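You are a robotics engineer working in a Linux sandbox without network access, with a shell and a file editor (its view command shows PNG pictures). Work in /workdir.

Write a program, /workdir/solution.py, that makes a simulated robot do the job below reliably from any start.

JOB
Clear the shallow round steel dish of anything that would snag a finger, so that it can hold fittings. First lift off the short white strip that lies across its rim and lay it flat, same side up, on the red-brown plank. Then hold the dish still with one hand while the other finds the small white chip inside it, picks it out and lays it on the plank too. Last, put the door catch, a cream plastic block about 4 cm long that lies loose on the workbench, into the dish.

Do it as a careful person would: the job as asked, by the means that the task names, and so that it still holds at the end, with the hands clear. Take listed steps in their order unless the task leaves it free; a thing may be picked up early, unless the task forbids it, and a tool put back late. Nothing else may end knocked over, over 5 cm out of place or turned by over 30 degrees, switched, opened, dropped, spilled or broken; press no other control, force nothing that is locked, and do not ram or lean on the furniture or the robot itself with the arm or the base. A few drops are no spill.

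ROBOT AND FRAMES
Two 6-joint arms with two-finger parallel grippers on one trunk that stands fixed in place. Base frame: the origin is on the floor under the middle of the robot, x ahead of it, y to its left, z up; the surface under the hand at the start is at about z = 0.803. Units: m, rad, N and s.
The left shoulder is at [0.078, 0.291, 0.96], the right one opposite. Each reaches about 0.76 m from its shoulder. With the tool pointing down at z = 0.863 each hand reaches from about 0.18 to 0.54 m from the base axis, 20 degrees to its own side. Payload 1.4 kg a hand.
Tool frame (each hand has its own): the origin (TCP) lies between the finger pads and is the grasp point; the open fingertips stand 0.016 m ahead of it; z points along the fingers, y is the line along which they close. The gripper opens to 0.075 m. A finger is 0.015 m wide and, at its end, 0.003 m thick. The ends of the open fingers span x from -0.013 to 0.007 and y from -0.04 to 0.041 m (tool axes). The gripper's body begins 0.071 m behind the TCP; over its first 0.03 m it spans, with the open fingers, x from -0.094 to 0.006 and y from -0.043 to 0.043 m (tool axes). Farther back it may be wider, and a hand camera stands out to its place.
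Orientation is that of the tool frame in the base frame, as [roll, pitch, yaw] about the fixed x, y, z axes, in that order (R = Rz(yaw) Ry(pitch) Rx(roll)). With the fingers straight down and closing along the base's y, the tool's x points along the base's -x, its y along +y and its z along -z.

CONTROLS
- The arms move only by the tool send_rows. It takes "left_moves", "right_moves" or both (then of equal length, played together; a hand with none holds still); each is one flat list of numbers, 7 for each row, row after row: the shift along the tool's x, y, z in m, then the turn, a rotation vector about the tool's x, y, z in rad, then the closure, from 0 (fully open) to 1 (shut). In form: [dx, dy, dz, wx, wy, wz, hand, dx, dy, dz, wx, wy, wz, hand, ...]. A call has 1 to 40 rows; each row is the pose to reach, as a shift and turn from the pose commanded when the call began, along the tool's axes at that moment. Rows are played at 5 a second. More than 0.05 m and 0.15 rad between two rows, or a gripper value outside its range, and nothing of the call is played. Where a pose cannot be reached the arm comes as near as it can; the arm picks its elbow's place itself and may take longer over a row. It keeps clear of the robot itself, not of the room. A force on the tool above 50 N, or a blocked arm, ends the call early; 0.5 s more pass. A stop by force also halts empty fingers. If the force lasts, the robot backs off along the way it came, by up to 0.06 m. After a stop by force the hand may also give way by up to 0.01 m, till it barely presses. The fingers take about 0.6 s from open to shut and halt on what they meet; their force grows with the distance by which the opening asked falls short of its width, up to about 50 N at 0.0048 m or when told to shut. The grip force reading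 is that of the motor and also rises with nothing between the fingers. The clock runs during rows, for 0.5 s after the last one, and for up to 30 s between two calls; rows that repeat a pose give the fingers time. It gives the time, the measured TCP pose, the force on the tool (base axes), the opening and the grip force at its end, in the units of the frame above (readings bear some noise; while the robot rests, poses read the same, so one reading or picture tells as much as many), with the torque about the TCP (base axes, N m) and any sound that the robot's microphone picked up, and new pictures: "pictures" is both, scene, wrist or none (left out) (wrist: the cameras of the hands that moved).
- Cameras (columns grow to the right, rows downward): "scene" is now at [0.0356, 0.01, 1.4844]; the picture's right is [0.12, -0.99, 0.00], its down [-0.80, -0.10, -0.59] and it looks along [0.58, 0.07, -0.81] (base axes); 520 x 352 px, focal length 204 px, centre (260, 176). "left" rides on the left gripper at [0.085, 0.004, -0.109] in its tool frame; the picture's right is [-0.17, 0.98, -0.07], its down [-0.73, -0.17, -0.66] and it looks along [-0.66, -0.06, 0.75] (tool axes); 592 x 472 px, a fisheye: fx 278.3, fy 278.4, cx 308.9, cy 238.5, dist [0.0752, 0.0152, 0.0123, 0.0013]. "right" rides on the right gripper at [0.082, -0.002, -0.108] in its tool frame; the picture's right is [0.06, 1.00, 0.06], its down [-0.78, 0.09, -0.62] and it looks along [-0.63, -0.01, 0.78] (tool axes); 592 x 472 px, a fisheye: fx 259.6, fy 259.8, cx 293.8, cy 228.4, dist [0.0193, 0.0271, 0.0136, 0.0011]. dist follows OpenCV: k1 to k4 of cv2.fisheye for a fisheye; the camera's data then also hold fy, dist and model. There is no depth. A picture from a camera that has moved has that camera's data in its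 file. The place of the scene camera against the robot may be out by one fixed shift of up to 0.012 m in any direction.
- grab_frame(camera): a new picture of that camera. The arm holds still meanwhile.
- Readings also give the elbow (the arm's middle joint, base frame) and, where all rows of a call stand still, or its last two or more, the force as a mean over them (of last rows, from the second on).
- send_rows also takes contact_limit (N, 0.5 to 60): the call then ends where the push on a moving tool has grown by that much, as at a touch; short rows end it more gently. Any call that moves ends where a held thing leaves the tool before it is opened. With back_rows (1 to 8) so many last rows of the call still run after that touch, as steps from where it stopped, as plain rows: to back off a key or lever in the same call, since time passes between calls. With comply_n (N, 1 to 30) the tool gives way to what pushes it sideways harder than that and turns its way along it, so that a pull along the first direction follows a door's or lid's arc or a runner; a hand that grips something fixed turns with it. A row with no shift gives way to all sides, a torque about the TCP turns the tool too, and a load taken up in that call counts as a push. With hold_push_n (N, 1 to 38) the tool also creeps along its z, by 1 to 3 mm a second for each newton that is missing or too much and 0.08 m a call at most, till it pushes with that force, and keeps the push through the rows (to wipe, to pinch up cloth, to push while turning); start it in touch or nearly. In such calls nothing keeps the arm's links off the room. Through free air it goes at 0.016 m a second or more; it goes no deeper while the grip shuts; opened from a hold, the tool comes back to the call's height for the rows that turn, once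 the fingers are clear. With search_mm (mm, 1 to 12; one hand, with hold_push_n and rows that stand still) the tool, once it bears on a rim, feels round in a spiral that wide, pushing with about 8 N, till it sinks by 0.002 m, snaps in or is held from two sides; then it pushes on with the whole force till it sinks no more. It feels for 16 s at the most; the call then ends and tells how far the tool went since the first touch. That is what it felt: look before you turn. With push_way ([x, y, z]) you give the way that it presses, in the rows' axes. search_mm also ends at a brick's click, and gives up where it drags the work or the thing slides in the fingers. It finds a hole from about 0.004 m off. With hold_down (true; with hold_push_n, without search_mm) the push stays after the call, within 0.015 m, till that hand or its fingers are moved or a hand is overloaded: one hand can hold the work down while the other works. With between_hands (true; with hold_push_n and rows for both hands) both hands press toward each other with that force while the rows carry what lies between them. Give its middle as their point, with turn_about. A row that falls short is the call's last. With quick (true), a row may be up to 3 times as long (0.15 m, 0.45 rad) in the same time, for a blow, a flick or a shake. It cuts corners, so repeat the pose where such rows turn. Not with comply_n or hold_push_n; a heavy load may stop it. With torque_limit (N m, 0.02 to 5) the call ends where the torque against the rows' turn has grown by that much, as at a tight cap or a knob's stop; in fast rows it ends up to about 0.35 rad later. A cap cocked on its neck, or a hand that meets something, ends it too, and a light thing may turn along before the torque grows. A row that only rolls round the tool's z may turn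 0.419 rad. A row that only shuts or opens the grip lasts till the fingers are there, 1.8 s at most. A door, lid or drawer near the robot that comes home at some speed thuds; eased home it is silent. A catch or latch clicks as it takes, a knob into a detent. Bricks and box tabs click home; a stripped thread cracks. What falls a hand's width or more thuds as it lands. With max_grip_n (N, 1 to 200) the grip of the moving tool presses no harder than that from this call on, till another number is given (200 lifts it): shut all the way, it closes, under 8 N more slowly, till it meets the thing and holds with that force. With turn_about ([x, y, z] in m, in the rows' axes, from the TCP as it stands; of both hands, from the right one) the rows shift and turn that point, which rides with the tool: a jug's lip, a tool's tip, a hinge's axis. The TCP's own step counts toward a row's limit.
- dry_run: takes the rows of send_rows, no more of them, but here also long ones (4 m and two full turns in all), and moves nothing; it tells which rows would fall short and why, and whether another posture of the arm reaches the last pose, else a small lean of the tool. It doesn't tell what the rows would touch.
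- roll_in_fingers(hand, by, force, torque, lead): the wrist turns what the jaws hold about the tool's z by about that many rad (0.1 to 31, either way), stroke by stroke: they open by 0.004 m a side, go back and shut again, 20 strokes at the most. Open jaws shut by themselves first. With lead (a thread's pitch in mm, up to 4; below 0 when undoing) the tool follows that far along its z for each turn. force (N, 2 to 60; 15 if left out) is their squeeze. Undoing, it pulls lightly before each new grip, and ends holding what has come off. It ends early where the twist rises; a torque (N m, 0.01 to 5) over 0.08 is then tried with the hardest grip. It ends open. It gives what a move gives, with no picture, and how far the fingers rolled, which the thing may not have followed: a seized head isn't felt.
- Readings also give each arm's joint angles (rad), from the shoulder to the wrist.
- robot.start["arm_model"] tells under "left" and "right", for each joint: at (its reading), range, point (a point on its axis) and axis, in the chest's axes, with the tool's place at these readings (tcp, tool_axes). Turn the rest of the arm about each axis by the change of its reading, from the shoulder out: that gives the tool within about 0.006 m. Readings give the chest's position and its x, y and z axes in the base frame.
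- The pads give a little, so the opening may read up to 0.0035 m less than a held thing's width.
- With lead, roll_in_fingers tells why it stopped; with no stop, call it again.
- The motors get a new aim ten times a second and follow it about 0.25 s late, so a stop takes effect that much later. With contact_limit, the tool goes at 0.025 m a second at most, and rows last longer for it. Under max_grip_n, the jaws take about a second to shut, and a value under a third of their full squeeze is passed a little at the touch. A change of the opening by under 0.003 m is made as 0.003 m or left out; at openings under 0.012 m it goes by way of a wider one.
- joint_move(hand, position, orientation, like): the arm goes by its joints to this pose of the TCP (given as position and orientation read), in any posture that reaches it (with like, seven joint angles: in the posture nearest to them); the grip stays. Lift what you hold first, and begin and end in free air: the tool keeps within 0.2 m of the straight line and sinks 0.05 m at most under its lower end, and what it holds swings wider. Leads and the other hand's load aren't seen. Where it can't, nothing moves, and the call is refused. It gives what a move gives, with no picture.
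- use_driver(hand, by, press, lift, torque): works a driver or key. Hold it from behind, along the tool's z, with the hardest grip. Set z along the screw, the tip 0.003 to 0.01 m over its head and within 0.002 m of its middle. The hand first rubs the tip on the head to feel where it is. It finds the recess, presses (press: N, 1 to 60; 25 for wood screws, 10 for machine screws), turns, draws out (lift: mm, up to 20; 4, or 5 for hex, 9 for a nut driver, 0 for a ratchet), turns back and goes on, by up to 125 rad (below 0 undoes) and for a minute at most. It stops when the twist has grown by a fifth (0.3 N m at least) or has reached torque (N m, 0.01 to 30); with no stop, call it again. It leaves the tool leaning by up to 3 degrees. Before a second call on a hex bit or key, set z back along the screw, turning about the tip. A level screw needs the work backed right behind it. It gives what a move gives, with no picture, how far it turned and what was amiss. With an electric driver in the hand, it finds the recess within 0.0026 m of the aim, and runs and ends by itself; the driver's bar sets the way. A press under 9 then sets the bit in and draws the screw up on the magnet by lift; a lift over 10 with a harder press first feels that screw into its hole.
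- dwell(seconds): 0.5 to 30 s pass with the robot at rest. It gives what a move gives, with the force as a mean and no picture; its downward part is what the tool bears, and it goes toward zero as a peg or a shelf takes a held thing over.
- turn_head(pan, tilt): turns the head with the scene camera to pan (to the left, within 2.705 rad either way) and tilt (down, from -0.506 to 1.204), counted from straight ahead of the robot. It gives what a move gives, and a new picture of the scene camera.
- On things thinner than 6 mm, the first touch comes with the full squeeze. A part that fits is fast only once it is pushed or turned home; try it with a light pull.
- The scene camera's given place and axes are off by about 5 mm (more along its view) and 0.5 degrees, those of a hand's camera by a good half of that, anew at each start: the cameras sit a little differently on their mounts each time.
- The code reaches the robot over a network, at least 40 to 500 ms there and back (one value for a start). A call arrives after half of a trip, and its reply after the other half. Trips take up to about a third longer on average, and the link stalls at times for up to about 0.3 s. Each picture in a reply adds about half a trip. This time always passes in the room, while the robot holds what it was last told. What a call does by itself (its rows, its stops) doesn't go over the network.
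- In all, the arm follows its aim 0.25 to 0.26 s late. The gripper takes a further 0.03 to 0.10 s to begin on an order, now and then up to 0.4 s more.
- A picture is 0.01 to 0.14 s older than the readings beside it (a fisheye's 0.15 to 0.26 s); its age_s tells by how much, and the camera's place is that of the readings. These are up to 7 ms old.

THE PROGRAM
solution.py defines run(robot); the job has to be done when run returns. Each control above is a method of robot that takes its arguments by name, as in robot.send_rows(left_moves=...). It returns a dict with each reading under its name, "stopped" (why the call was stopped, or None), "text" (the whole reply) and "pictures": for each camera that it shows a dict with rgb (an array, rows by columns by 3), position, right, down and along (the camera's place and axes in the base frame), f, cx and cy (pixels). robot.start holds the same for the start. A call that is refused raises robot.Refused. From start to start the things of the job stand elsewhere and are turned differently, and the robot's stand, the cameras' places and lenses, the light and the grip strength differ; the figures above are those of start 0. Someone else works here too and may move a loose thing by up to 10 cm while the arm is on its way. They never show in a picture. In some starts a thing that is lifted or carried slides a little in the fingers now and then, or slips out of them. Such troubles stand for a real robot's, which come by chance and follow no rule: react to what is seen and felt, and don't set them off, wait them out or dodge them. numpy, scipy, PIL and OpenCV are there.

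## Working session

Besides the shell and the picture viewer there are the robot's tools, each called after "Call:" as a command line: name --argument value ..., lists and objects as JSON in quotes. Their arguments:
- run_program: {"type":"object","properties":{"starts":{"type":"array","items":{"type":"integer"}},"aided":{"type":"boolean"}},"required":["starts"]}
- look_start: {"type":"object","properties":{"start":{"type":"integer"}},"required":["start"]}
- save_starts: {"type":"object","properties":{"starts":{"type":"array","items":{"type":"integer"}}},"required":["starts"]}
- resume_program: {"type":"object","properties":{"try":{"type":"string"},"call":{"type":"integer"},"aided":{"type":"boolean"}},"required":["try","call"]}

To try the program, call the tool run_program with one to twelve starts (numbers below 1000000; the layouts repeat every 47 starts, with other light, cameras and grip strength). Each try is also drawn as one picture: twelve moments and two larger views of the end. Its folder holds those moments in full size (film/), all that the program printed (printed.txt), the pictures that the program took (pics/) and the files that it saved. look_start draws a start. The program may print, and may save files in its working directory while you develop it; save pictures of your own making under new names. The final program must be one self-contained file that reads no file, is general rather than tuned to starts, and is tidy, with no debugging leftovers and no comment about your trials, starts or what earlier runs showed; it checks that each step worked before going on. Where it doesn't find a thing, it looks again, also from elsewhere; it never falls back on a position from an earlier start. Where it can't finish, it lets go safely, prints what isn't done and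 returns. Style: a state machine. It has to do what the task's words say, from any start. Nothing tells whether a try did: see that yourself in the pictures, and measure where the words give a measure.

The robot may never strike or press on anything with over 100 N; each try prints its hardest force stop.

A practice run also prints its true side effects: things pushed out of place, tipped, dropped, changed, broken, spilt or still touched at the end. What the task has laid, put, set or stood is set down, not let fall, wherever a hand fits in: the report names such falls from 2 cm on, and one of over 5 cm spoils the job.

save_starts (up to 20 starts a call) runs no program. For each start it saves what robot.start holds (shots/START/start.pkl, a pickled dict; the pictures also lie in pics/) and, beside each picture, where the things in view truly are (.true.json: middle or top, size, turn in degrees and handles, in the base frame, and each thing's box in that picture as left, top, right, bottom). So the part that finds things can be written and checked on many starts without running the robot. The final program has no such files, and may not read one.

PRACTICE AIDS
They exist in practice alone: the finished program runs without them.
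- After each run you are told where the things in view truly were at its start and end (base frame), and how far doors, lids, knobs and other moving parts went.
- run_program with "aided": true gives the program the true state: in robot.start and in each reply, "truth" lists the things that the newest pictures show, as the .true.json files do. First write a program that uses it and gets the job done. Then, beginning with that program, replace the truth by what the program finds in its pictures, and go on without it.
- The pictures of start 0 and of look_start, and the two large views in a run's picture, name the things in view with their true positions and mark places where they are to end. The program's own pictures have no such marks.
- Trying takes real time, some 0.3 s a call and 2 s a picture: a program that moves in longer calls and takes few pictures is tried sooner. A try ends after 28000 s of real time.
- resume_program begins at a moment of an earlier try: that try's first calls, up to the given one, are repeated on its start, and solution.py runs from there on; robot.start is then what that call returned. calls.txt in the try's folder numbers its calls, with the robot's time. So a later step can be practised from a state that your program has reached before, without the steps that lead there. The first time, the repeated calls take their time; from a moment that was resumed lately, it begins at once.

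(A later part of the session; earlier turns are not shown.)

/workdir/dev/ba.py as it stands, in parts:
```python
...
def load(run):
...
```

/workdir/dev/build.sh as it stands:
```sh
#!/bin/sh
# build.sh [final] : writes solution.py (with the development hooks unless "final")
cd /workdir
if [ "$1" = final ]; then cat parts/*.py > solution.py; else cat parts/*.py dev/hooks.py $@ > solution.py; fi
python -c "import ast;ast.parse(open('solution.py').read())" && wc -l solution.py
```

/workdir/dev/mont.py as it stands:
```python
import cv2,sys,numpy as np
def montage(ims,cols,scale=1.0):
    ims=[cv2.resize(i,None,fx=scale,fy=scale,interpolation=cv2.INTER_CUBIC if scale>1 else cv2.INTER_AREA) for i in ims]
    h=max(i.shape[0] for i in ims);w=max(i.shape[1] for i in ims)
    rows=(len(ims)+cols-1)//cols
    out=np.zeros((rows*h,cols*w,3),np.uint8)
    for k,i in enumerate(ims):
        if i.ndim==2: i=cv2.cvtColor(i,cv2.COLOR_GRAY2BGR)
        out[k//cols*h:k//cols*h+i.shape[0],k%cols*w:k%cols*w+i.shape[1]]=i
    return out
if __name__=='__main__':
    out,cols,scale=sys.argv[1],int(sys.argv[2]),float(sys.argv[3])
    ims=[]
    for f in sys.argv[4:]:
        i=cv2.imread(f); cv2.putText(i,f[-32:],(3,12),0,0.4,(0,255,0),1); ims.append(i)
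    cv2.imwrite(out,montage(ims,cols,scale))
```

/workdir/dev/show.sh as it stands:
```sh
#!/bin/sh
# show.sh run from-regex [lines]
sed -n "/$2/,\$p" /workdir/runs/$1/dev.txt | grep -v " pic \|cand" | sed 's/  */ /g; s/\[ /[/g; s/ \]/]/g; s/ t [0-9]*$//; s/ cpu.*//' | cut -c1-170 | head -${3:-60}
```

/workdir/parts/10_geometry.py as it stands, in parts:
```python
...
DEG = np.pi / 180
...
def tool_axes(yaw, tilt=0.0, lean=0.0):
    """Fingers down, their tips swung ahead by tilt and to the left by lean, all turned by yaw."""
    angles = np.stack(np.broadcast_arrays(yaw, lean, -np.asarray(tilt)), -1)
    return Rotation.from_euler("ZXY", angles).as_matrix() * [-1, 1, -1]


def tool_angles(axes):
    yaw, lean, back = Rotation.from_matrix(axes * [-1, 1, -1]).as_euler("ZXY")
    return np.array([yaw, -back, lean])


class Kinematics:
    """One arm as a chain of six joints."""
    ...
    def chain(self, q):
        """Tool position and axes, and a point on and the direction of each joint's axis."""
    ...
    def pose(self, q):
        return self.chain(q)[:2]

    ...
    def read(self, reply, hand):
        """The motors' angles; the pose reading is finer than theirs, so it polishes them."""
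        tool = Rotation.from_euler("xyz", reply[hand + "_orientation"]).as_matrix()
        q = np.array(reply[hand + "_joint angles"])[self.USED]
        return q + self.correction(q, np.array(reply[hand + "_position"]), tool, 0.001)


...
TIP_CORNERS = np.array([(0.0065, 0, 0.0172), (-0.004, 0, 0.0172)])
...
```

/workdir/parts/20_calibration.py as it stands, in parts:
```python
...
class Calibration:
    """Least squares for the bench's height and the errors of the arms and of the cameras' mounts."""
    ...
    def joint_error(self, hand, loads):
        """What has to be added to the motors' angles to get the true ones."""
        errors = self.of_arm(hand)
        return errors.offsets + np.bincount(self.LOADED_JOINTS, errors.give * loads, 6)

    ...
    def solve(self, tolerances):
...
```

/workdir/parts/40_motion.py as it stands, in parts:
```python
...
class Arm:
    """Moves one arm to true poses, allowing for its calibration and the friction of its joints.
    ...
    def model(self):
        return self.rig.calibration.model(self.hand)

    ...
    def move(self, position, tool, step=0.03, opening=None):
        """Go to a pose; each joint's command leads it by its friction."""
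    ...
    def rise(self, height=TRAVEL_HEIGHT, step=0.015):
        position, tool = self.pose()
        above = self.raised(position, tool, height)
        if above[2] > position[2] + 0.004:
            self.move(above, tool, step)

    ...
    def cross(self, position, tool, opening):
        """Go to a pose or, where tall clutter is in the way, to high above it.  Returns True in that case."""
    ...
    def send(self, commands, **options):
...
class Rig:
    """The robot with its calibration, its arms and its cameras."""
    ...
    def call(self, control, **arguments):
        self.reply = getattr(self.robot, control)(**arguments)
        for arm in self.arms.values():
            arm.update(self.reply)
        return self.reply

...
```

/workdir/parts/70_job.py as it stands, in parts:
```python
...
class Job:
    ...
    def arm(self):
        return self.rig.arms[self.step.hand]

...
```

View /workdir/view/c.png

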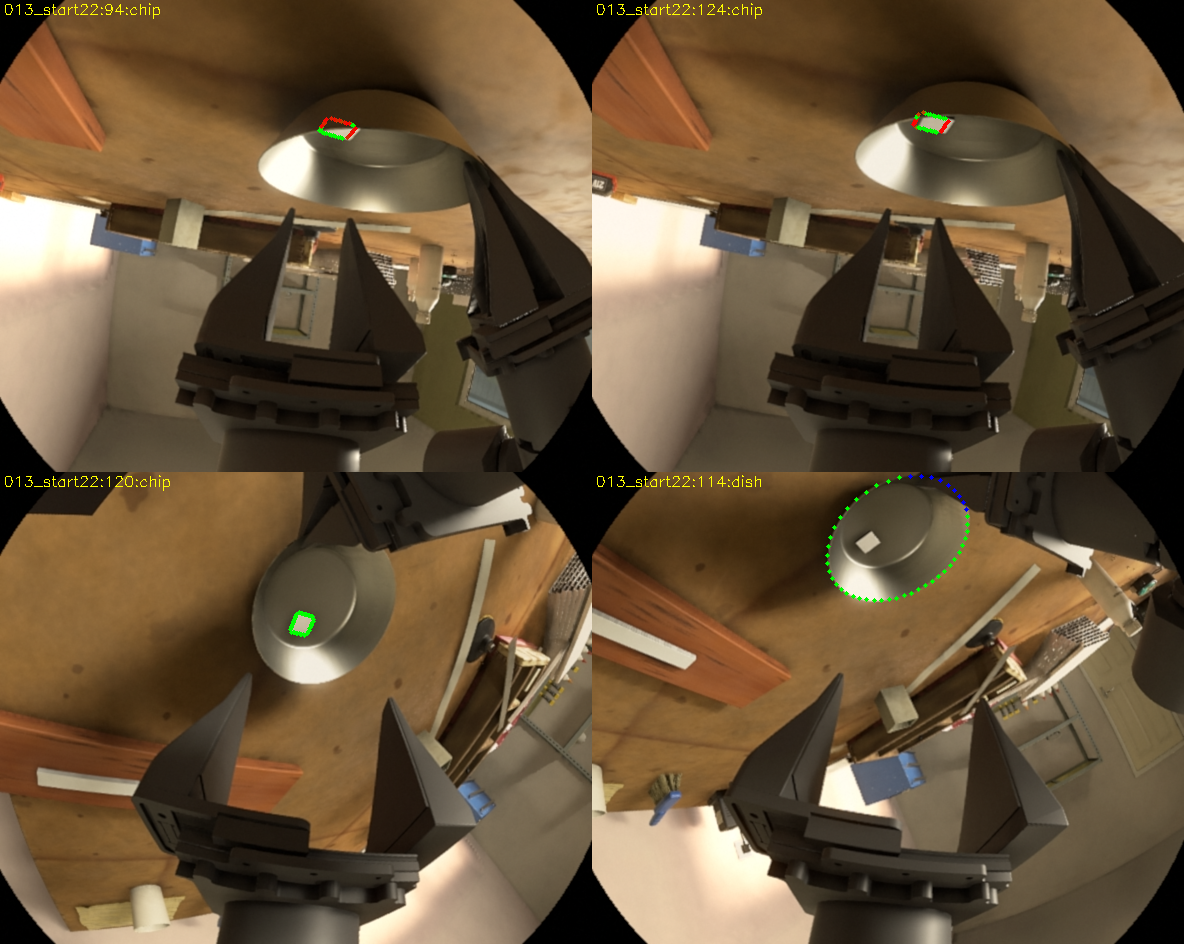

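```bash
cd /workdir && cat > dev/t40.py <<'E'
# per-call true pose and command offset: t40.py run first last
exec(open('/workdir/dev/lib.py').read())
np.set_printoptions(precision=1)
name=sys.argv[1];a,b=int(sys.argv[2]),int(sys.argv[3])
D=pickle.load(open(f'/workdir/runs/{name}/dev.pkl','rb'));s=int(name.split('start')[1])%47
c=Calibration(pickle.load(open(f'/workdir/shots/{s}/start.pkl','rb')));c.values=D['values']
for e in D['events']:
    if e[0]=='send' and a<=e[1]<=b:
        _,n,h,q0,c0,cmds,q,tq=e;K=c.nominal[h]
        loads=np.r_[0,0,tq[[1,3,4]],np.tanh(tq[4]/.05)]
        p,R=c.model(h).pose(q+c.joint_error(h,loads));tip=p+R@TIP_CORNERS[0]
        print(n,h[0],'tip',tip[:2]*1000,'h %.1f'%((tip[2]-c.bench_z)*1000),'ang',tool_angles(R)/DEG,'cmd-q mrad',(cmds[-1]-q)*1000,'dq',(q-q0)*1000,'cmd-pos',(K.pose(cmds[-1])[0]-K.pose(q)[0])*1000,'elbow %.2f'%(q[2]-K.low[2]))
E
python dev/t40.py 013_start22 93 108; python dev/t40.py 013_start22 123 132;  dev/show.sh 013_start7 "== take strip" 40
```

```text
93 r tip [645.6  -0.1] h 60.5 ang [10.7 45.1  0. ] cmd-q mrad [  4.4  -9.  -11.9   6.9   2.8   1.7] dq [248.5  -3.5  -9.6   6.4   2.9   5.4] cmd-pos [0.3 3.  9.3] elbow 0.17
95 r tip [647.6   1.9] h 14.7 ang [11.  44.7 -0.2] cmd-q mrad [ 3.1 14.   1.  -5.4  1.3 -2.8] dq [   1.8   46.8   84.3 -124.4   -1.1   -3.8] cmd-pos [-1.8  0.9 -8.5] elbow 0.25
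96 r tip [651.7   4.3] h 21.4 ang [10.9 45.8  0.3] cmd-q mrad [  3.2 -15.6  13.   -5.5   1.5   1.9] dq [ -0.1   2.8 -21.2  -1.3   0.4   2.8] cmd-pos [-0.5  1.9  5.6] elbow 0.23
97 r tip [648.9   2.2] h 15.6 ang [11.1 45.1 -0.2] cmd-q mrad [  3.1 -15.6   2.4   2.7   0.7   1.8] dq [ 0.1 -4.7 25.5 -8.3  1.  -5.9] cmd-pos [0.1 2.3 8.6] elbow 0.26
98 r tip [651.5   3.8] h 23.0 ang [10.9 45.9  0.3] cmd-q mrad [  3.4 -11.1  -1.    8.5   0.8   2.3] dq [ -0.5  -5.  -11.    1.6  -0.7   5.2] cmd-pos [-1.1  1.9  6.3] elbow 0.25
99 r tip [646.1   0.7] h 10.4 ang [10.8 44.3 -0.4] cmd-q mrad [ 2.6  6.8 -9.6  8.8 -1.9  2. ] dq [ 0.8  9.  15.5  5.6  2.6 -0.1] cmd-pos [-1.5  1.5 -1.8] elbow 0.26
100 r tip [649.5   3.6] h 24.9 ang [10.9 45.3  0.1] cmd-q mrad [  1.8 -10.8  18.1 -15.3  -3.9   0.3] dq [  0.5  -3.9 -39.7  25.   -1.7   1.5] cmd-pos [-0.1  2.   1.8] elbow 0.22
101 r tip [649.7  -0.4] h 15.2 ang [10.7 44.9  0.1] cmd-q mrad [ -0.7 -12.2   9.2  -9.6  -0.6  -4.4] dq [ -6.4   1.   32.6 -27.4  -4.3  -0.4] cmd-pos [1.7 0.3 5.4] elbow 0.26
102 r tip [648.9   1.9] h 17.8 ang [11.  45.  -0.2] cmd-q mrad [  2.3 -13.6  -0.5  -2.    2.8  -0.8] dq [ 4.9 -0.1 -9.1  7.8  3.4 -4.8] cmd-pos [1.6 2.1 9.1] elbow 0.25
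103 r tip [649.    1.9] h 9.5 ang [11.  45.  -0.1] cmd-q mrad [3.2 5.9 1.3 2.6 3.6 5. ] dq [ -0.4   7.4  17.8 -24.8  -0.9   1.3] cmd-pos [-2.2  0.7 -4.4] elbow 0.26
104 r tip [651.2   3.1] h 7.7 ang [11.  45.6  0.1] cmd-q mrad [ 3.4 10.5  0.9 12.   4.3  5.4] dq [ -0.1   2.2   9.4 -23.3  -0.7  -0.4] cmd-pos [-4.5 -0.6 -8.4] elbow 0.27
105 r tip [653.8   4.2] h 7.7 ang [11.  46.2  0.3] cmd-q mrad [ 3.5  8.5 12.2  3.   2.7  5.4] dq [ -0.1   4.5  -2.4 -14.    1.7   0.1] cmd-pos [ -5.   -0.5 -10.3] elbow 0.27
106 r tip [655.3   5.4] h 7.6 ang [11.  46.6  0.4] cmd-q mrad [ 3.2  8.3 22.9 -4.1  3.2  5.4] dq [ 0.4  4.8 -5.1 -6.9 -0.5  0.1] cmd-pos [ -5.8  -1.3 -13.4] elbow 0.27
107 r tip [658.8   6.9] h 7.1 ang [10.9 47.7  0.7] cmd-q mrad [ 3.6 13.1 15.3 19.9  2.1  5.2] dq [ -0.4   0.   13.2 -32.2   1.2   0.2] cmd-pos [ -9.4  -2.8 -16.6] elbow 0.28
108 r tip [657.4   6.6] h 6.9 ang [10.9 47.2  0.6] cmd-q mrad [ 2.6 10.1 25.1  5.2  0.6  4. ] dq [ 1.   3.  -9.8 14.7  1.5  1.2] cmd-pos [ -8.1  -2.6 -16.5] elbow 0.27
123 r tip [643.   -1.3] h 65.9 ang [ 7.1 45.4 -0.2] cmd-q mrad [ 4.4 -7.4  8.   0.9  2.9  1.3] dq [249.2 -15.8   0.7   7.1   3.4  -6.5] cmd-pos [-2.   1.6  1.6] elbow 0.16
125 r tip [644.9   2.5] h 16.5 ang [ 7.1 44.7 -0.2] cmd-q mrad [  1.6  13.7   8.4 -11.5   0.7   5.4] dq [   3.3   63.8   61.2 -112.2   -2.2    5.1] cmd-pos [ -1.7   0.3 -10.3] elbow 0.22
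126 r tip [647.1   0.4] h 17.9 ang [ 6.7 45.  -0. ] cmd-q mrad [ -3.9 -10.7  10.  -14.2   1.8   3.1] dq [-3.9 -1.8  0.9 -4.1  2.6  3.2] cmd-pos [ 3.2 -1.2  4.7] elbow 0.22
127 r tip [648.6   0.4] h 13.1 ang [ 6.8 45.2  0.1] cmd-q mrad [ -3.8   6.   16.8 -12.8  -0.6  -2.4] dq [ -2.    7.1   7.  -18.6  -3.8  -2.8] cmd-pos [-0.6 -3.2 -8.5] elbow 0.23
128 r tip [650.5  -1.3] h 8.0 ang [ 6.7 45.6  0.2] cmd-q mrad [-0.5 -7.3  0.2 11.   5.3 -0.8] dq [ -3.4  -5.   35.  -37.9   0.3  -0.9] cmd-pos [-0.6 -1.8  3.3] elbow 0.26
129 r tip [651.1  -0.3] h 7.7 ang [ 6.6 45.9  0.3] cmd-q mrad [-1.7 13.3  7.1 -2.8  3.7 -1.7] dq [ 1.2  0.5  2.9 -8.3  1.6  0.9] cmd-pos [ -2.   -3.2 -10.5] elbow 0.27
130 r tip [652.  -0.] h 7.4 ang [ 6.6 46.1  0.4] cmd-q mrad [-1.5 15.3 11.6 -4.3  3.3 -1.8] dq [-0.2  1.2  1.3 -6.8  0.5  0.1] cmd-pos [ -3.   -3.5 -13.3] elbow 0.27
131 r tip [655.    1.4] h 6.7 ang [ 6.7 47.   0.7] cmd-q mrad [-0.9 18.   6.  16.   4.4 -0.2] dq [ -0.5   0.3  11.3 -28.4  -1.1  -1.6] cmd-pos [ -6.   -5.  -15.4] elbow 0.28
132 r tip [657.5   2.1] h 6.9 ang [ 6.4 47.6  0.6] cmd-q mrad [-2.5  8.3 19.8 20.8 -5.2 -0.1] dq [  1.6   9.7 -13.8  -4.9   9.6  -0.1] cmd-pos [ -8.4  -5.8 -15.4] elbow 0.27
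== take strip call 44
 #45 move r to [626.2 19.9] h 68.3 ang [78.1 51. -12.] err [-2.4 -1.4 -6.2] [-0.5 1. -0.] F [7.6, 2.1, -0.9] w 42.0
 still strip True before 0.88 1.00 after 0.88 1.00 shift [-0.2 1.1]
 #47 move r to [626.2 19.9] h 56.3 ang [78.1 51. -12.] err [-1.3 -0.6 -1.] [-0.1 0.4 -0.] F [0.0, 0.4, -0.9] w 42.0
 #55 settle r to [626.2 19.9] h 56.3 ang [78.1 51. -12.] err [0.1 -0.2 0.3] [-0. 0.2 -0.1] F [-5.1, -1.8, -0.5] w 42.0
 #63 settle r to [626.2 19.9] h 31.0 ang [78.1 51. -12.] err [2.6 0.4 6.3] [0.3 -0.8 -0.1] F [2.8, 1.1, 0.0] w 42.0
 TRUTH strip [0.628, 0.056, 0.833] 99.0 tilt 0 [0.83, 0.836] 
 #64 grip r [0.0, 25.0] w 0.0 gf 32.7 F [-3.3, 0.0, -0.1] at [628.6 20.7 849.7]
!! TROUBLE take Trouble('the strip is not in the fingers')
== recover strip call 64
 #65 move r to [628.6 20.7] h 62.9 ang [78. 51.5 -12.5] err [-1. -0.4 -4.6] [-0.1 0.1 0.] F [-0.5, 0.0, -1.5] w 0.0
== locate strip call 65
 #66 move r to [627.6 20.3] h 62.4 ang [78. 51.3 -12.4] err [-0.6 0.7 1.5] [0.3 -0.2 0.3] F [-2.5, -0.8, -1.7] w 0.0
 #67 move r to [538.9 57.1] h 106.2 ang [131.5 0. -30.] err [-0.3 0.1 -1.3] [0.2 0.1 -0.1] F [5.6, 3.7, 0.4] w 75.0
 #69 move r to [578.5 21.3] h 95.8 ang [131.5 -0. -30.] err [-1.4 -0.1 -0.9] [-0.1 0. -0.2] F [-6.7, -4.9, -0.9] w 75.0
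 FOUND dish xy [628.1 51.2] yaw 0.0 size [128.2 128.2 35.5] foot 0.0 slope 0.00 ERR [9.1 -5.8] yaw -3.0
 #71 move r to [584.2 1.9] h 126.4 ang [130.9 -0. -30.] err [-0.1 -0.5 -3.9] [-0.3 0.3 0.2] F [0.1, 0.6, -1.9] w 75.0
 FOUND strip xy [637.7 51.1] yaw 99.1 size [171.2 20. 6.] foot 35.5 slope 0.00 ERR [9.7 -4.9] yaw 0.1
== take strip call 72
 #73 move r to [638. 19.3] h 72.4 ang [84.1 51. -18.] err [-3.1 -1.3 -3.6] [-0.1 0.2 0.] F [-2.1, -0.7, -0.2] w 43.0
 still strip True before 1.00 1.00 after 1.00 1.00 shift [-1.4 -0.4]
 #75 move r to [638. 19.3] h 58.9 ang [84.1 51. -18.] err [1.7 0.5 1.3] [0.2 -0.4 -0.2] F [-7.4, -3.0, 0.2] w 43.0
 #83 settle r to [638. 19.3] h 58.9 ang [84.1 51. -18.] err [0.8 0.4 5.4] [0.4 -0.4 -0.1] F [2.5, 2.3, -2.1] w 43.0
 #85 settle r to [638. 19.3] h 30.8 ang [84.1 51. -18.] err [-0.5 -0.2 -1.8] [0.2 0.2 -0.] F [1.9, 1.3, -1.3] w 43.0
 TRUTH strip [0.637, 0.056, 0.835] 89.0 tilt 2 [0.831, 0.838] 
 #86 grip r [0.0, 25.0] w 19.0 gf 22.4 F [3.0, -0.5, 0.7] at [639.6 18.2 845.]
== carry strip call 86
 TRUTH strip [0.639, 0.057, 0.848] 89.0 tilt 3 [0.845, 0.852] 
 #87 move r to [639.7 18.1] h 55.9 ang [83.7 51. -18.] err [0.5 -0. -3.] [-0.3 0. -0.2] F [-3.3, -1.9, 0.3] w 19.0
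 #87 settle r to [639.7 18.1] h 55.9 ang [83.7 51. -18.] err [0.5 -0. -3.] [-0.3 0. -0.2] F [-3.3, -1.9, 0.3] w 19.0
 TRUTH strip [0.638, 0.045, 0.833] 88.0 tilt 0 [0.83, 0.836] 
 #88 NOTE stopped in row 4 (right hand): the held thing left the tool; the commanded pose is now the measured one ['stopped in row 4 (right hand): the held thing left the
!! TROUBLE carry Trouble('stopped in row 4 (right hand): the held thing left the tool; the commanded pose is now the measured one')
== recover strip call 88
 #89 move r to [631. -15.4] h 61.5 ang [79.4 50.6 -17.6] err [0. 0. -0.4] [0. 0. -0.] F [2.8, 0.6, -1.5] w 0.0
== locate strip call 89
 #90 move r to [539. 57.2] h 106.1 ang [131.5 -0. -30.] err [0.1 -0.7 -1.4] [0.1 -0. 0.] F [6.3, 3.5, 0.1] w 75.0
 #92 move r to [578.4 21.1] h 95.7 ang [131.5 -0. -30.] err [0.1 0.4 -1.3] [-0.2 -0.2 -0.2] F [-6.5, -4.7, -1.1] w 75.0
 FOUND dish xy [627.8 51.] yaw 0.0 size [127.9 127.9 35.4] foot 0.0 slope 0.00 ERR [8.8 -6.] yaw -3.0
 FOUND strip xy [647. 39.7] yaw 87.7 size [170.2 20. 6.] foot 35.4 slope 0.00 ERR [9. -5.3] yaw -0.3
```

```bash
cd /workdir && grep -h " touch " runs/01[23]*/dev.txt | awk '{$1=$1};1' | sed 's/\[ /[/g; s/ \]/]/g' | cut -d' ' -f2-22 | grep "h 4.0"
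```

```text
touch r to [479.9 -40.6] h 4.0 ang [89.9 21. 0.] err [0.1 1. 0.1] [0.1 -0.1 0.] F [2.3, -0.3,
touch r to [614.2 34.4] h 4.0 ang [4.2 45. 0.] err [1.5 0.6 -0.4] [0.1 -0.4 0.1] F [-2.6, -2.9,
touch r to [641.9 -0.1] h 4.0 ang [10.8 45. 0.] err [8.9 4.3 2.2] [1.2 -2.4 0.] F [3.6, 2.7,
touch r to [639.6 -0.2] h 4.0 ang [6.7 45. 0.] err [6.7 1.5 1.6] [1. -1.8 -0.] F [1.8, 1.5,
touch r to [453.8 -98.2] h 4.0 ang [90.1 21. 0.] err [-1.1 -0.6 0.5] [0. 0.1 -0.] F [0.9, -1.1,
touch r to [620.6 30.] h 4.0 ang [6.7 45. 0.] err [1.9 0.9 -2.2] [0.1 -0.4 0.3] F [-6.1, -4.2,
```

```bash
cd /workdir && cat > dev/x_jm.py <<'E'

def run(robot):
    rig=Rig(robot);arm=rig.arms['right'];K=arm.nominal
    arm.rise(0.15)
    arm.move(np.array([0.70,-0.2,0.90]),tool_axes(0.1,45*DEG))
    arm.move(np.array([0.71,-0.2,0.88]),tool_axes(0.1,45*DEG))
    print('start',(arm.command-arm.joints)*1000,'elbow',arm.joints[2]-K.low[2])
    rng=np.random.default_rng(0)
    cmd=arm.command.copy()
    steps=[np.zeros(6)]+[np.array([0,4,5,-9,0,0])/1000]*5+[-np.array([0,8,5,-13,0,0])/1000]*6+[np.array([0,0,6,0,0,0])/1000]*4+[np.array([0,0,0,-4,0,0])/1000]*4+[np.array([2,0,0,0,3,3])/1000]*4
    for i,d in enumerate(steps):
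        cmd=cmd+d;p,R=K.pose(cmd);q0=arm.joints;t0=rig.reply['time_s']
        try: r=rig.call('joint_move',hand='right',position=p.tolist(),orientation=Rotation.from_matrix(R).as_euler('xyz').tolist(),like=np.insert(cmd,2,0).tolist())
        except robot.Refused as e: print('refused',e);continue
        if i<2: print(r['text'][:300])
        print('d',d*1000,'dq',(arm.joints-q0)*1000,'cmd-q',(cmd-arm.joints)*1000,'raw-q',(np.array(r['right_joint angles'])[K.USED]-arm.joints)*1000,'dt %.1f'%(r['time_s']-t0))
    arm.command=cmd
    for k in range(2):
        q0=arm.joints;arm.send([cmd]*3);print('hold dq',(arm.joints-q0)*1000,'cmd-q',(cmd-arm.joints)*1000)
    arm.move(np.array([0.5,-0.2,0.95]),tool_axes(0.1,25*DEG));print('end',(arm.command-arm.joints)*1000)
E
dev/build.sh dev/x_jm.py
```

```text
1818 solution.py
```

Call:
run_program --starts '[22]' --aided true

```text
start 22: the program ran to its end; ended at 37 s after 29 calls; force stops 0; side effects: none; picture: runs/014_start22/film.png
truly, at the start (base frame, m): short trim strip middle [0.636, 0.02, 0.829], turned 84.0 degrees; hardwood plank middle [0.529, -0.194, 0.8], turned -11.0 degrees; steel parts dish middle [0.636, 0.02, 0.809], turned 84.0 degrees; plastic chip middle [0.634, -0.003, 0.796], turned 84.0 degrees; door catch middle [0.5, 0.224, 0.802], turned -17.0 degrees
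truly, at the end (base frame, m): short trim strip middle [0.636, 0.02, 0.829], turned 84.0 degrees; hardwood plank middle [0.529, -0.194, 0.8], turned -11.0 degrees; steel parts dish middle [0.636, 0.02, 0.809], turned 84.0 degrees; plastic chip middle [0.634, -0.003, 0.796], turned 84.0 degrees; door catch middle [0.5, 0.224, 0.802], turned -17.0 degrees; screw tub middle [0.527, -0.587, 0.834], turned 67.0 degrees
-0.7 -1.1] cmd-q [ -3.1 -14.1  11.6  -9.7  -6.3  -3.8] raw-q [-0.9 -1.7  3.1 -0.1 -0.1  0.5] dt 1.0
d [ 0. -8. -5. 13.  0.  0.] dq [ 0.4 -0.3 -2.9  7.   1.7  1.2] cmd-q [ -3.5 -21.8   9.5  -3.7  -8.1  -5. ] raw-q [-1.3 -2.4  4.  -1.1 -1.8  0.3] dt 1.0
d [ 0. -8. -5. 13.  0.  0.] dq [  0.4  -1.5 -16.4  21.7   0.1   0.4] cmd-q [ -3.9 -28.4  20.9 -12.4  -8.2  -5.4] raw-q [ 0.3 -0.9  1.4  1.2 -2.  -1.1] dt 0.9
d [ 0. -8. -5. 13.  0.  0.] dq [-0.4 -2.2 -3.3 13.7 -1.3 -0.6] cmd-q [ -3.5 -34.2  19.2 -13.1  -6.9  -4.7] raw-q [ 0.8 -2.8  2.7 -0.5  1.3  0.5] dt 1.0
d [0. 0. 6. 0. 0. 0.] dq [  0.1 -29.3  43.1 -25.    1.1   0.3] cmd-q [ -3.6  -4.9 -17.9  11.9  -8.1  -5.1] raw-q [-1.3 -2.5  4.5 -1.5 -1.8  0.2] dt 1.0
d [0. 0. 6. 0. 0. 0.] dq [-1.8 -4.3 18.  -8.  -9.3 -3.9] cmd-q [ -1.8  -0.6 -29.9  20.    1.2  -1.2] raw-q [ 0.4 -2.2  0.6  1.5  0.5  1.1] dt 1.0
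d [0. 0. 6. 0. 0. 0.] dq [ -0.9  -0.3 -10.6  11.6   0.7   0.8] cmd-q [ -1.   -0.3 -13.3   8.4   0.5  -2. ] raw-q [-0.7 -1.9  1.1 -0.1 -0.2  0.3] dt 0.9
d [0. 0. 6. 0. 0. 0.] dq [ 1.  -2.5  7.5  0.3  2.4  0.9] cmd-q [ -2.    2.1 -14.9   8.   -1.9  -2.9] raw-q [-1.7 -1.4  0.6  1.6 -2.6 -0.6] dt 1.0
d [ 0.  0.  0. -4.  0.  0.] dq [ -0.2   4.7 -33.7  17.4  -1.6  -0.6] cmd-q [ -1.7  -2.6  18.8 -13.4  -0.3  -2.3] raw-q [ 0.5 -2.1  2.3  0.2  0.9 -0. ] dt 0.9
d [ 0.  0.  0. -4.  0.  0.] dq [ -0.6  -1.7  16.8 -13.4  -0.5  -0.3] cmd-q [-1.1 -0.9  2.  -4.   0.3 -2. ] raw-q [-0.9 -2.4  3.5 -0.4 -0.5  0.3] dt 1.0
d [ 0.  0.  0. -4.  0.  0.] dq [ 1.  -1.9  3.1 -5.3  2.9  0.6] cmd-q [-2.2  1.  -1.1 -2.7 -2.7 -2.5] raw-q [ 0.1 -0.5  0.4  0.9 -1.4 -0.2] dt 0.9
d [ 0.  0.  0. -4.  0.  0.] dq [ 0.6  2.1  4.6 -5.  -1.1 -0.9] cmd-q [-2.7 -1.1 -5.7 -1.7 -1.6 -1.6] raw-q [-0.5 -0.6  0.8 -1.1 -0.4  0.7] dt 1.0
d [2. 0. 0. 0. 3. 3.] dq [  0.2  -0.3 -12.    4.8  -0.2   1.2] cmd-q [-0.9 -0.7  6.3 -6.5  1.6  0.2] raw-q [-0.7 -2.3  2.8 -1.  -0.2 -0.5] dt 0.9
d [2. 0. 0. 0. 3. 3.] dq [ 1.5 -0.  -0.1  0.2  0.5  2.5] cmd-q [-0.5 -0.7  6.4 -6.7  4.1  0.7] raw-q [-0.2 -0.3  2.9 -1.2  1.3 -0. ] dt 1.0
d [2. 0. 0. 0. 3. 3.] dq [-0.  -0.4  0.1  0.2 -0.  -0. ] cmd-q [ 1.5 -0.3  6.3 -6.9  7.1  3.7] raw-q [-0.2 -1.9  2.8 -1.4  1.3 -0. ] dt 0.9
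d [2. 0. 0. 0. 3. 3.] dq [ 0.7 -0.1  0.4 -0.3  0.5  0.5] cmd-q [ 2.8 -0.3  5.9 -6.7  9.6  6.2] raw-q [ 1.1 -1.8  2.4 -1.1  0.8 -0.6] dt 1.0
hold dq [0. 0. 0. 0. 0. 0.] cmd-q [ 2.8 -0.3  5.9 -6.7  9.6  6.2]
hold dq [0. 0. 0. 0. 0. 0.] cmd-q [ 2.8 -0.3  5.9 -6.7  9.6  6.2]
end [  2.9 -17.5  11.2   2.7  -5.3   3.1]
```

```bash
cd /workdir && cat > dev/t41.py <<'E'
# fit a model of the robot's IK (DLS with tolerance) + friction play to logged calls
exec(open('/workdir/dev/lib.py').read())
np.set_printoptions(precision=1)
def load(name,hand):
    D=pickle.load(open(f'/workdir/runs/{name}/dev.pkl','rb'));s=int(name.split('start')[1])%47
    K=Kinematics(pickle.load(open(f'/workdir/shots/{s}/start.pkl','rb')),hand)
    return K,[e for e in D['events'] if e[0]=='send' and e[2]==hand]
def ik(K,q,p,R,lam,w,tp,tr,first):
    for it in range(60):
        tcp,ax,pts,axes=K.chain(q);dp=p-tcp;dr=cv2.Rodrigues(R@ax.T)[0].ravel()
        if it>=first and np.linalg.norm(dp)<tp and np.linalg.norm(dr)<tr: break
        J=np.vstack([np.cross(axes,tcp-pts).T,w*axes.T])
        q=q+J.T@np.linalg.solve(J@J.T+lam**2*np.eye(6),np.r_[dp,w*dr])
    return q
def sim(K,E,par,sub=1):
    out=[];qi=None
    for i,(_,n,h,q0,c0,cmds,q,tq) in enumerate(E):
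        far=lambda e:e[6][2]-K.low[2]<.4
        if not far(E[i]): qi=None;continue
        if qi is None: qi=c0.copy()
        fr=Arm.FRICTION+Arm.FRICTION_BY_LOAD*np.abs(tq);x=q0.copy();last=c0
        for c in cmds:
            for cc in np.linspace(last,c,sub+1)[1:]:
                qi=ik(K,qi,*K.pose(cc),*par) if par else cc
                x=np.clip(x,qi-fr,qi+fr)
            last=c
        out.append(np.r_[(x-q)*1000,(K.pose(x)[0]-K.pose(q)[0])[2]*1000])
    return np.array(out)
if __name__=='__main__':
    S=[load('013_start22','right'),load('013_start7','right')]
    def ev(par,sub=1):
        o=np.vstack([sim(K,E,par,sub) for K,E in S]);print(par,sub,len(o),np.sqrt((o**2).mean(0)),o.mean(0),flush=True)
    ev(None)
    for lam in (.02,.05,.1):
        for w in (.3,1):
            for tp in (.0005,.001):
                ev((lam,w,tp,.01,0))
E
timeout 550 python dev/t41.py
```

```text
None 1 84 [ 1.   6.6 15.2 10.5  3.1  2.4  4.3] [-0.  -1.4  1.3  0.7 -0.6  0.1  0.3]
(0.02, 0.3, 0.0005, 0.01, 0) 1 84 [ 1.   6.6 15.8 10.6  3.2  2.9  4.4] [-0.  -1.3  0.3  1.3 -0.8 -0.3  0.5]
(0.02, 0.3, 0.001, 0.01, 0) 1 84 [ 1.   7.  17.2 11.8  3.1  3.4  4.4] [-0.  -1.2  0.1  1.6 -0.7 -0.4  0.5]
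(0.02, 1, 0.0005, 0.01, 0) 1 84 [ 1.   6.6 15.5 10.4  3.2  2.8  4.4] [-0.  -1.4  0.8  1.  -0.7 -0.3  0.5]
(0.02, 1, 0.001, 0.01, 0) 1 84 [ 1.   6.8 16.2 11.1  3.1  3.2  4.4] [-0.  -1.4  0.7  1.2 -0.7 -0.3  0.5]
(0.05, 0.3, 0.0005, 0.01, 0) 1 84 [ 1.   7.3 17.4 12.7  3.2  3.   4.1] [-0.  -0.1 -2.5  3.4 -0.8 -0.3  0.5]
(0.05, 0.3, 0.001, 0.01, 0) 1 84 [ 1.   9.7 24.  17.1  3.2  3.6  4.2] [-0.   1.2 -6.7  6.3 -0.7 -0.5  1. ]
(0.05, 1, 0.0005, 0.01, 0) 1 84 [ 1.   6.7 16.  11.3  3.1  3.1  4.2] [-0.  -0.8 -0.5  2.  -0.7 -0.3  0.4]
(0.05, 1, 0.001, 0.01, 0) 1 84 [ 1.   7.3 18.2 12.6  3.1  3.2  4.2] [-0.  -0.3 -2.4  3.  -0.7 -0.3  0.7]
(0.1, 0.3, 0.0005, 0.01, 0) 1 84 [ 1.   8.3 19.  14.2  3.2  2.9  3.9] [-0.   0.6 -4.1  4.6 -0.7 -0.2  0.6]
(0.1, 0.3, 0.001, 0.01, 0) 1 84 [ 1.  13.2 32.2 22.5  3.1  3.4  4.9] [ -0.    3.8 -14.6  11.4  -0.8  -0.5   1.7]
(0.1, 1, 0.0005, 0.01, 0) 1 84 [ 1.   6.9 16.  11.5  3.1  2.8  4. ] [-0.  -0.5 -1.2  2.4 -0.8 -0.3  0.4]
(0.1, 1, 0.001, 0.01, 0) 1 84 [ 1.   8.8 20.6 14.6  3.1  3.3  4.1] [-0.   1.1 -5.8  5.2 -0.7 -0.3  0.8]
```

```bash
cd /workdir
cat > dev/x_noise.py <<'E'

def run(robot):
    rig=Rig(robot);arm=rig.arms['right'];K=arm.nominal;out={}
    arm.rise(0.15);tool=tool_axes(0.1,45*DEG);P=np.array([0.715,-0.2,0.88])
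    arm.move(P+[0,0,.03],tool)
    def series(tag,rows,n=24):
        arm.move(P+[-.02,0,.03],tool);arm.move(P,tool,0.01);L=[arm.joints-arm.command]
        for i in range(n):
            s=1 if i%2 else -1
            rig.call('send_rows',right_moves=np.ravel([[0,s*y,0,0,0,s*w,0] for y,w in rows]).tolist());L.append(arm.joints-arm.command)
        out[tag]=np.array(L)*1000
    series('tiny1',[(1e-5,0)]);series('tiny10',[(1e-5,0)]*10)
    series('half1',[(5e-4,0)]);series('half10',[(5e-4,0)]*10);series('halfalt',[(0,0),(5e-4,0)]*5)
    series('two1',[(2e-3,0)]);series('ten1',[(1e-2,0)]*3);series('roll1',[(0,.01)])
    for step in (0.003,0.01):
        L=[]
        for i in range(14):
            arm.move(P+[0,0,.03],tool,step);a=np.r_[arm.joints-arm.command,arm.pose()[0]-P-[0,0,.03]]
            arm.move(P,tool,step);L.append(np.r_[a,arm.joints-arm.command,arm.pose()[0]-P])
        out['updown%g'%step]=np.array(L)*1000
    out['elbow']=arm.joints[2]-K.low[2]
    pickle.dump(out,open('noise.pkl','wb'))
E
dev/build.sh dev/x_noise.py
```

```text
1820 solution.py
```

Call:
run_program --starts '[22]' --aided true

```text
start 22: the program ran to its end; ended at 582 s after 265 calls; force stops 0; side effects: none; picture: runs/015_start22/film.png
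truly, at the start (base frame, m): short trim strip middle [0.636, 0.02, 0.829], turned 84.0 degrees; hardwood plank middle [0.529, -0.194, 0.8], turned -11.0 degrees; steel parts dish middle [0.636, 0.02, 0.809], turned 84.0 degrees; plastic chip middle [0.634, -0.003, 0.796], turned 84.0 degrees; door catch middle [0.5, 0.224, 0.802], turned -17.0 degrees
truly, at the end (base frame, m): short trim strip middle [0.636, 0.02, 0.829], turned 84.0 degrees; hardwood plank middle [0.529, -0.194, 0.8], turned -11.0 degrees; steel parts dish middle [0.636, 0.02, 0.809], turned 84.0 degrees; plastic chip middle [0.634, -0.003, 0.796], turned 84.0 degrees; steel tube offcut middle [0.99, -0.152, 0.83], turned 83.0 degrees; edge band strip middle [0.957, 0.004, 0.796], turned 121.0 degrees; sanding pad middle [0.967, 0.078, 0.807], turned 84.0 degrees; steel rule middle [1.065, 0.022, 0.864], turned 156.0 degrees; screw tub middle [0.527, -0.587, 0.834], turned 67.0 degrees
```

```bash
cd /workdir && python - <<'E'
import pickle,numpy as np
np.set_printoptions(precision=1,suppress=True,linewidth=220)
o=pickle.load(open('runs/015_start22/noise.pkl','rb'))
print(o.pop('elbow'))
for k,v in o.items():
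    print(k,'mean',v.mean(0),'sd',v.std(0))
    if 'up' not in k:
        for j in (1,2): print('   ',np.round(v[:,j]).astype(int))
E
```

```text
0.12665860630782533
tiny1 mean [  3.  -16.1  -2.4   7.8   5.9   5.5] sd [0.  0.  0.1 0.1 0.  0. ]
    [-16 -16 -16 -16 -16 -16 -16 -16 -16 -16 -16 -16 -16 -16 -16 -16 -16 -16 -16 -16 -16 -16 -16 -16 -16]
    [-3 -3 -3 -3 -3 -3 -3 -3 -3 -3 -2 -2 -2 -2 -2 -2 -2 -2 -2 -2 -2 -2 -2 -2 -2]
tiny10 mean [ 4.5 -9.4 -4.7  6.   2.9  6. ] sd [0. 0. 0. 0. 0. 0.]
    [-9 -9 -9 -9 -9 -9 -9 -9 -9 -9 -9 -9 -9 -9 -9 -9 -9 -9 -9 -9 -9 -9 -9 -9 -9]
    [-5 -5 -5 -5 -5 -5 -5 -5 -5 -5 -5 -5 -5 -5 -5 -5 -5 -5 -5 -5 -5 -5 -5 -5 -5]
half1 mean [ 2.5 -5.6 -1.2  3.4  4.7  4.6] sd [ 0.6  7.9 10.4  4.1  0.8  0.6]
    [-24 -23 -19  -8  -8  -8  -8  -8  -8  -8  -9  -7  -7  -7  -7   2   2   1   3   3   3   3   3   3   1]
    [ 20  22  20   0  -1  -1  -1  -1  -1  -1   9   2   0   0   0 -21 -22 -13  -5  -5  -5  -5  -5  -5 -13]
half10 mean [ 3.1 -0.3  6.4 -1.6  2.2  4.9] sd [ 0.7  0.5 12.6  7.1  0.7  0.4]
    [-1  0  0  0  0  0 -1 -1 -1  0  0  0  0  0  0  0  0  0  0  0  0 -1 -1 -1 -1]
    [-24 -13 -13 -13 -13 -13   5   5   5  17  16  16  16  16  16  14  13  13  13  13  13  16  16  16  16]
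halfalt mean [1.9 1.6 1.4 1.8 4.9 4.2] sd [0.6 4.1 9.3 4.7 0.7 0.7]
    [-3 -3 -3 -3 -3 -4 -4 -4 -3 -3  6  5  5  5  5  5  4  5  4  4  5  5  5  4  5]
    [-16 -12 -12 -11  10   9  -4  -4   6   2 -10  10  10  10  10  10   8   9  13   4  -3  -3   8   8 -15]
two1 mean [ 0.4 -6.2  5.  -1.9  4.   1.8] sd [1.3 5.4 8.4 4.8 1.1 0.9]
    [-18 -11 -13 -11 -11 -11 -11 -10 -11 -11 -10  -9  -8  -7  -1  -1  -1  -1   0   0   0   0  -1   0   0]
    [  7   3   9  10  13  13   9   8   7   7   2   4   4   2 -19  -8  -7  -8   4   3   3   9  10  18  22]
ten1 mean [-8.4 -0.6 18.6 -8.9 -3.6 -3.4] sd [ 4.7  3.5 15.   8.   2.9  3.2]
    [ 5  4  4  5  4  1  0  0  1  0  0  0  1  0  0 -1 -3 -2 -3 -3 -4 -6 -6 -6 -7]
    [-5  8 -5  2 10 24  7  5 -1 35 35 33 -7  7 17 31 32 31 21 32 37 28 27 42 16]
roll1 mean [ 3.  -4.5  9.7 -5.1  2.7 -1.9] sd [0.9 0.4 3.8 3.5 1.  1.8]
    [-6 -4 -4 -4 -4 -4 -4 -4 -4 -4 -4 -4 -5 -5 -5 -5 -5 -5 -5 -5 -5 -5 -5 -5 -5]
    [-9 11 10 10 10 10 10 10 10 10 10 11 11 11 11 11 11 11 11 11 11 11  9  9  9]
updown0.003 mean [  0.3  19.9  -3.    0.7   0.3  -0.7 -16.5  -2.6  -3.3   0.4  -5.7  -6.   10.5   0.1  -0.3  -8.4  -1.4  -4.5] sd [ 2.2  7.1 12.8  7.8  3.3  2.3  0.9  0.6  3.   2.2  7.4 18.4 12.5  3.2  3.6  1.3  0.7  4.6]
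updown0.01 mean [  0.3  21.5  -5.9   0.    0.5   0.  -15.9  -2.5  -3.    0.5  -6.5  -7.7  10.8   1.3   1.3  -8.4  -1.4  -4.2] sd [ 1.1  6.9 13.7  8.3  3.   2.9  1.1  0.3  2.   1.4  5.9 14.5  8.7  3.7  3.3  0.9  0.4  2.5]
```

```bash
cd /workdir
cat dev/cover.py; timeout 500 python dev/cover.py chip 22
```

```text
# coverage of the planner: cover.py catch|chip|strip start...
exec(open('/workdir/dev/lib.py').read())
class Fake:
    def __init__(s,st): s.start=st
def put(arm,p,R): q=arm.model.inverse(np.array(p)[None],R[None])[0];arm.joints=arm.motors_for(q,arm.ways)
def setup(s):
    st=pickle.load(open(f'/workdir/shots/{s}/start.pkl','rb'));T=truth_of(s)
    z,things=things_from_truth(T);things=Bench(things);d=things['dish']
    if 'chip' not in things: things['chip']=CHIP.at(d.xy-0.024*heading(d.yaw)[:2],d.yaw,.004,d)
    rig=Rig(Fake(st));rig.calibration.values[0]=z;P=Planner(rig,things);L,R=rig.arms['left'],rig.arms['right']
    put(L,(.17,.5,1.),tool_axes(55*DEG));put(R,(.17,-.5,1.),tool_axes(-55*DEG))
    return rig,P,things,L,R
if __name__=='__main__':
  what=sys.argv[1];rng=np.random.default_rng(1)
  for s in map(int,sys.argv[2:]):
    rig,P,things,L,R=setup(s);d=things['dish'];pl=things['plank'];t0=time.time();bad=[];N=0
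    strip0=things['strip'];things['strip']=strip0.at(pl.xy,pl.yaw,pl.top)
    if what=='catch':
        things['chip']=CHIP.at(pl.xy+.12*heading(pl.yaw)[:2],0,pl.top);c0=things['door catch']
        for a in degrees(0,315,45):
          for yaw in rng.uniform(0,np.pi,2):
            th=c0.at(c0.xy+.1*heading(a)[:2],yaw)
            if d.margin(th.body()).max()>-.005: continue
            things[th.name]=th;N+=1;g=P.grasp(L,th);v=P.view(L,th)
            if not g or not v: bad.append((np.round(th.xy*1000).astype(int).tolist(),int(yaw/DEG),'g' if g else 'any' if next(P.grasps(L,th),None) else 'none','v' if v else 'NOVIEW'))
    if what=='chip':
        put(L,*P.hold(L))
        for r in (.015,.032):
          for a in degrees(0,315,45):
            yaw=rng.uniform(0,np.pi/2);th=CHIP.at(d.xy+r*heading(a)[:2],yaw,.004,d)
            things[th.name]=th;N+=1;g=P.grasp(R,th);v=P.view(R,th)
            if not g or not v: bad.append((r,int(a/DEG),int(yaw/DEG),'g' if g else 'any' if next(P.grasps(R,th),None) else 'none','v' if v else 'NOVIEW'))
    print(s,d.xy,'%d/%d bad %.0fs'%(len(bad),N,time.time()-t0),bad,flush=True)
22 [0.64 0.02] 10/16 bad 2s [(0.015, 45, 85, 'none', 'v'), (0.015, 90, 12, 'none', 'v'), (0.015, 135, 85, 'none', 'v'), (0.015, 180, 28, 'none', 'v'), (0.032, 45, 2, 'none', 'v'), (0.032, 90, 67, 'none', 'v'), (0.032, 135, 48, 'none', 'v'), (0.032, 180, 29, 'none', 'v'), (0.032, 225, 70, 'none', 'v'), (0.032, 315, 40, 'none', 'v')]
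```

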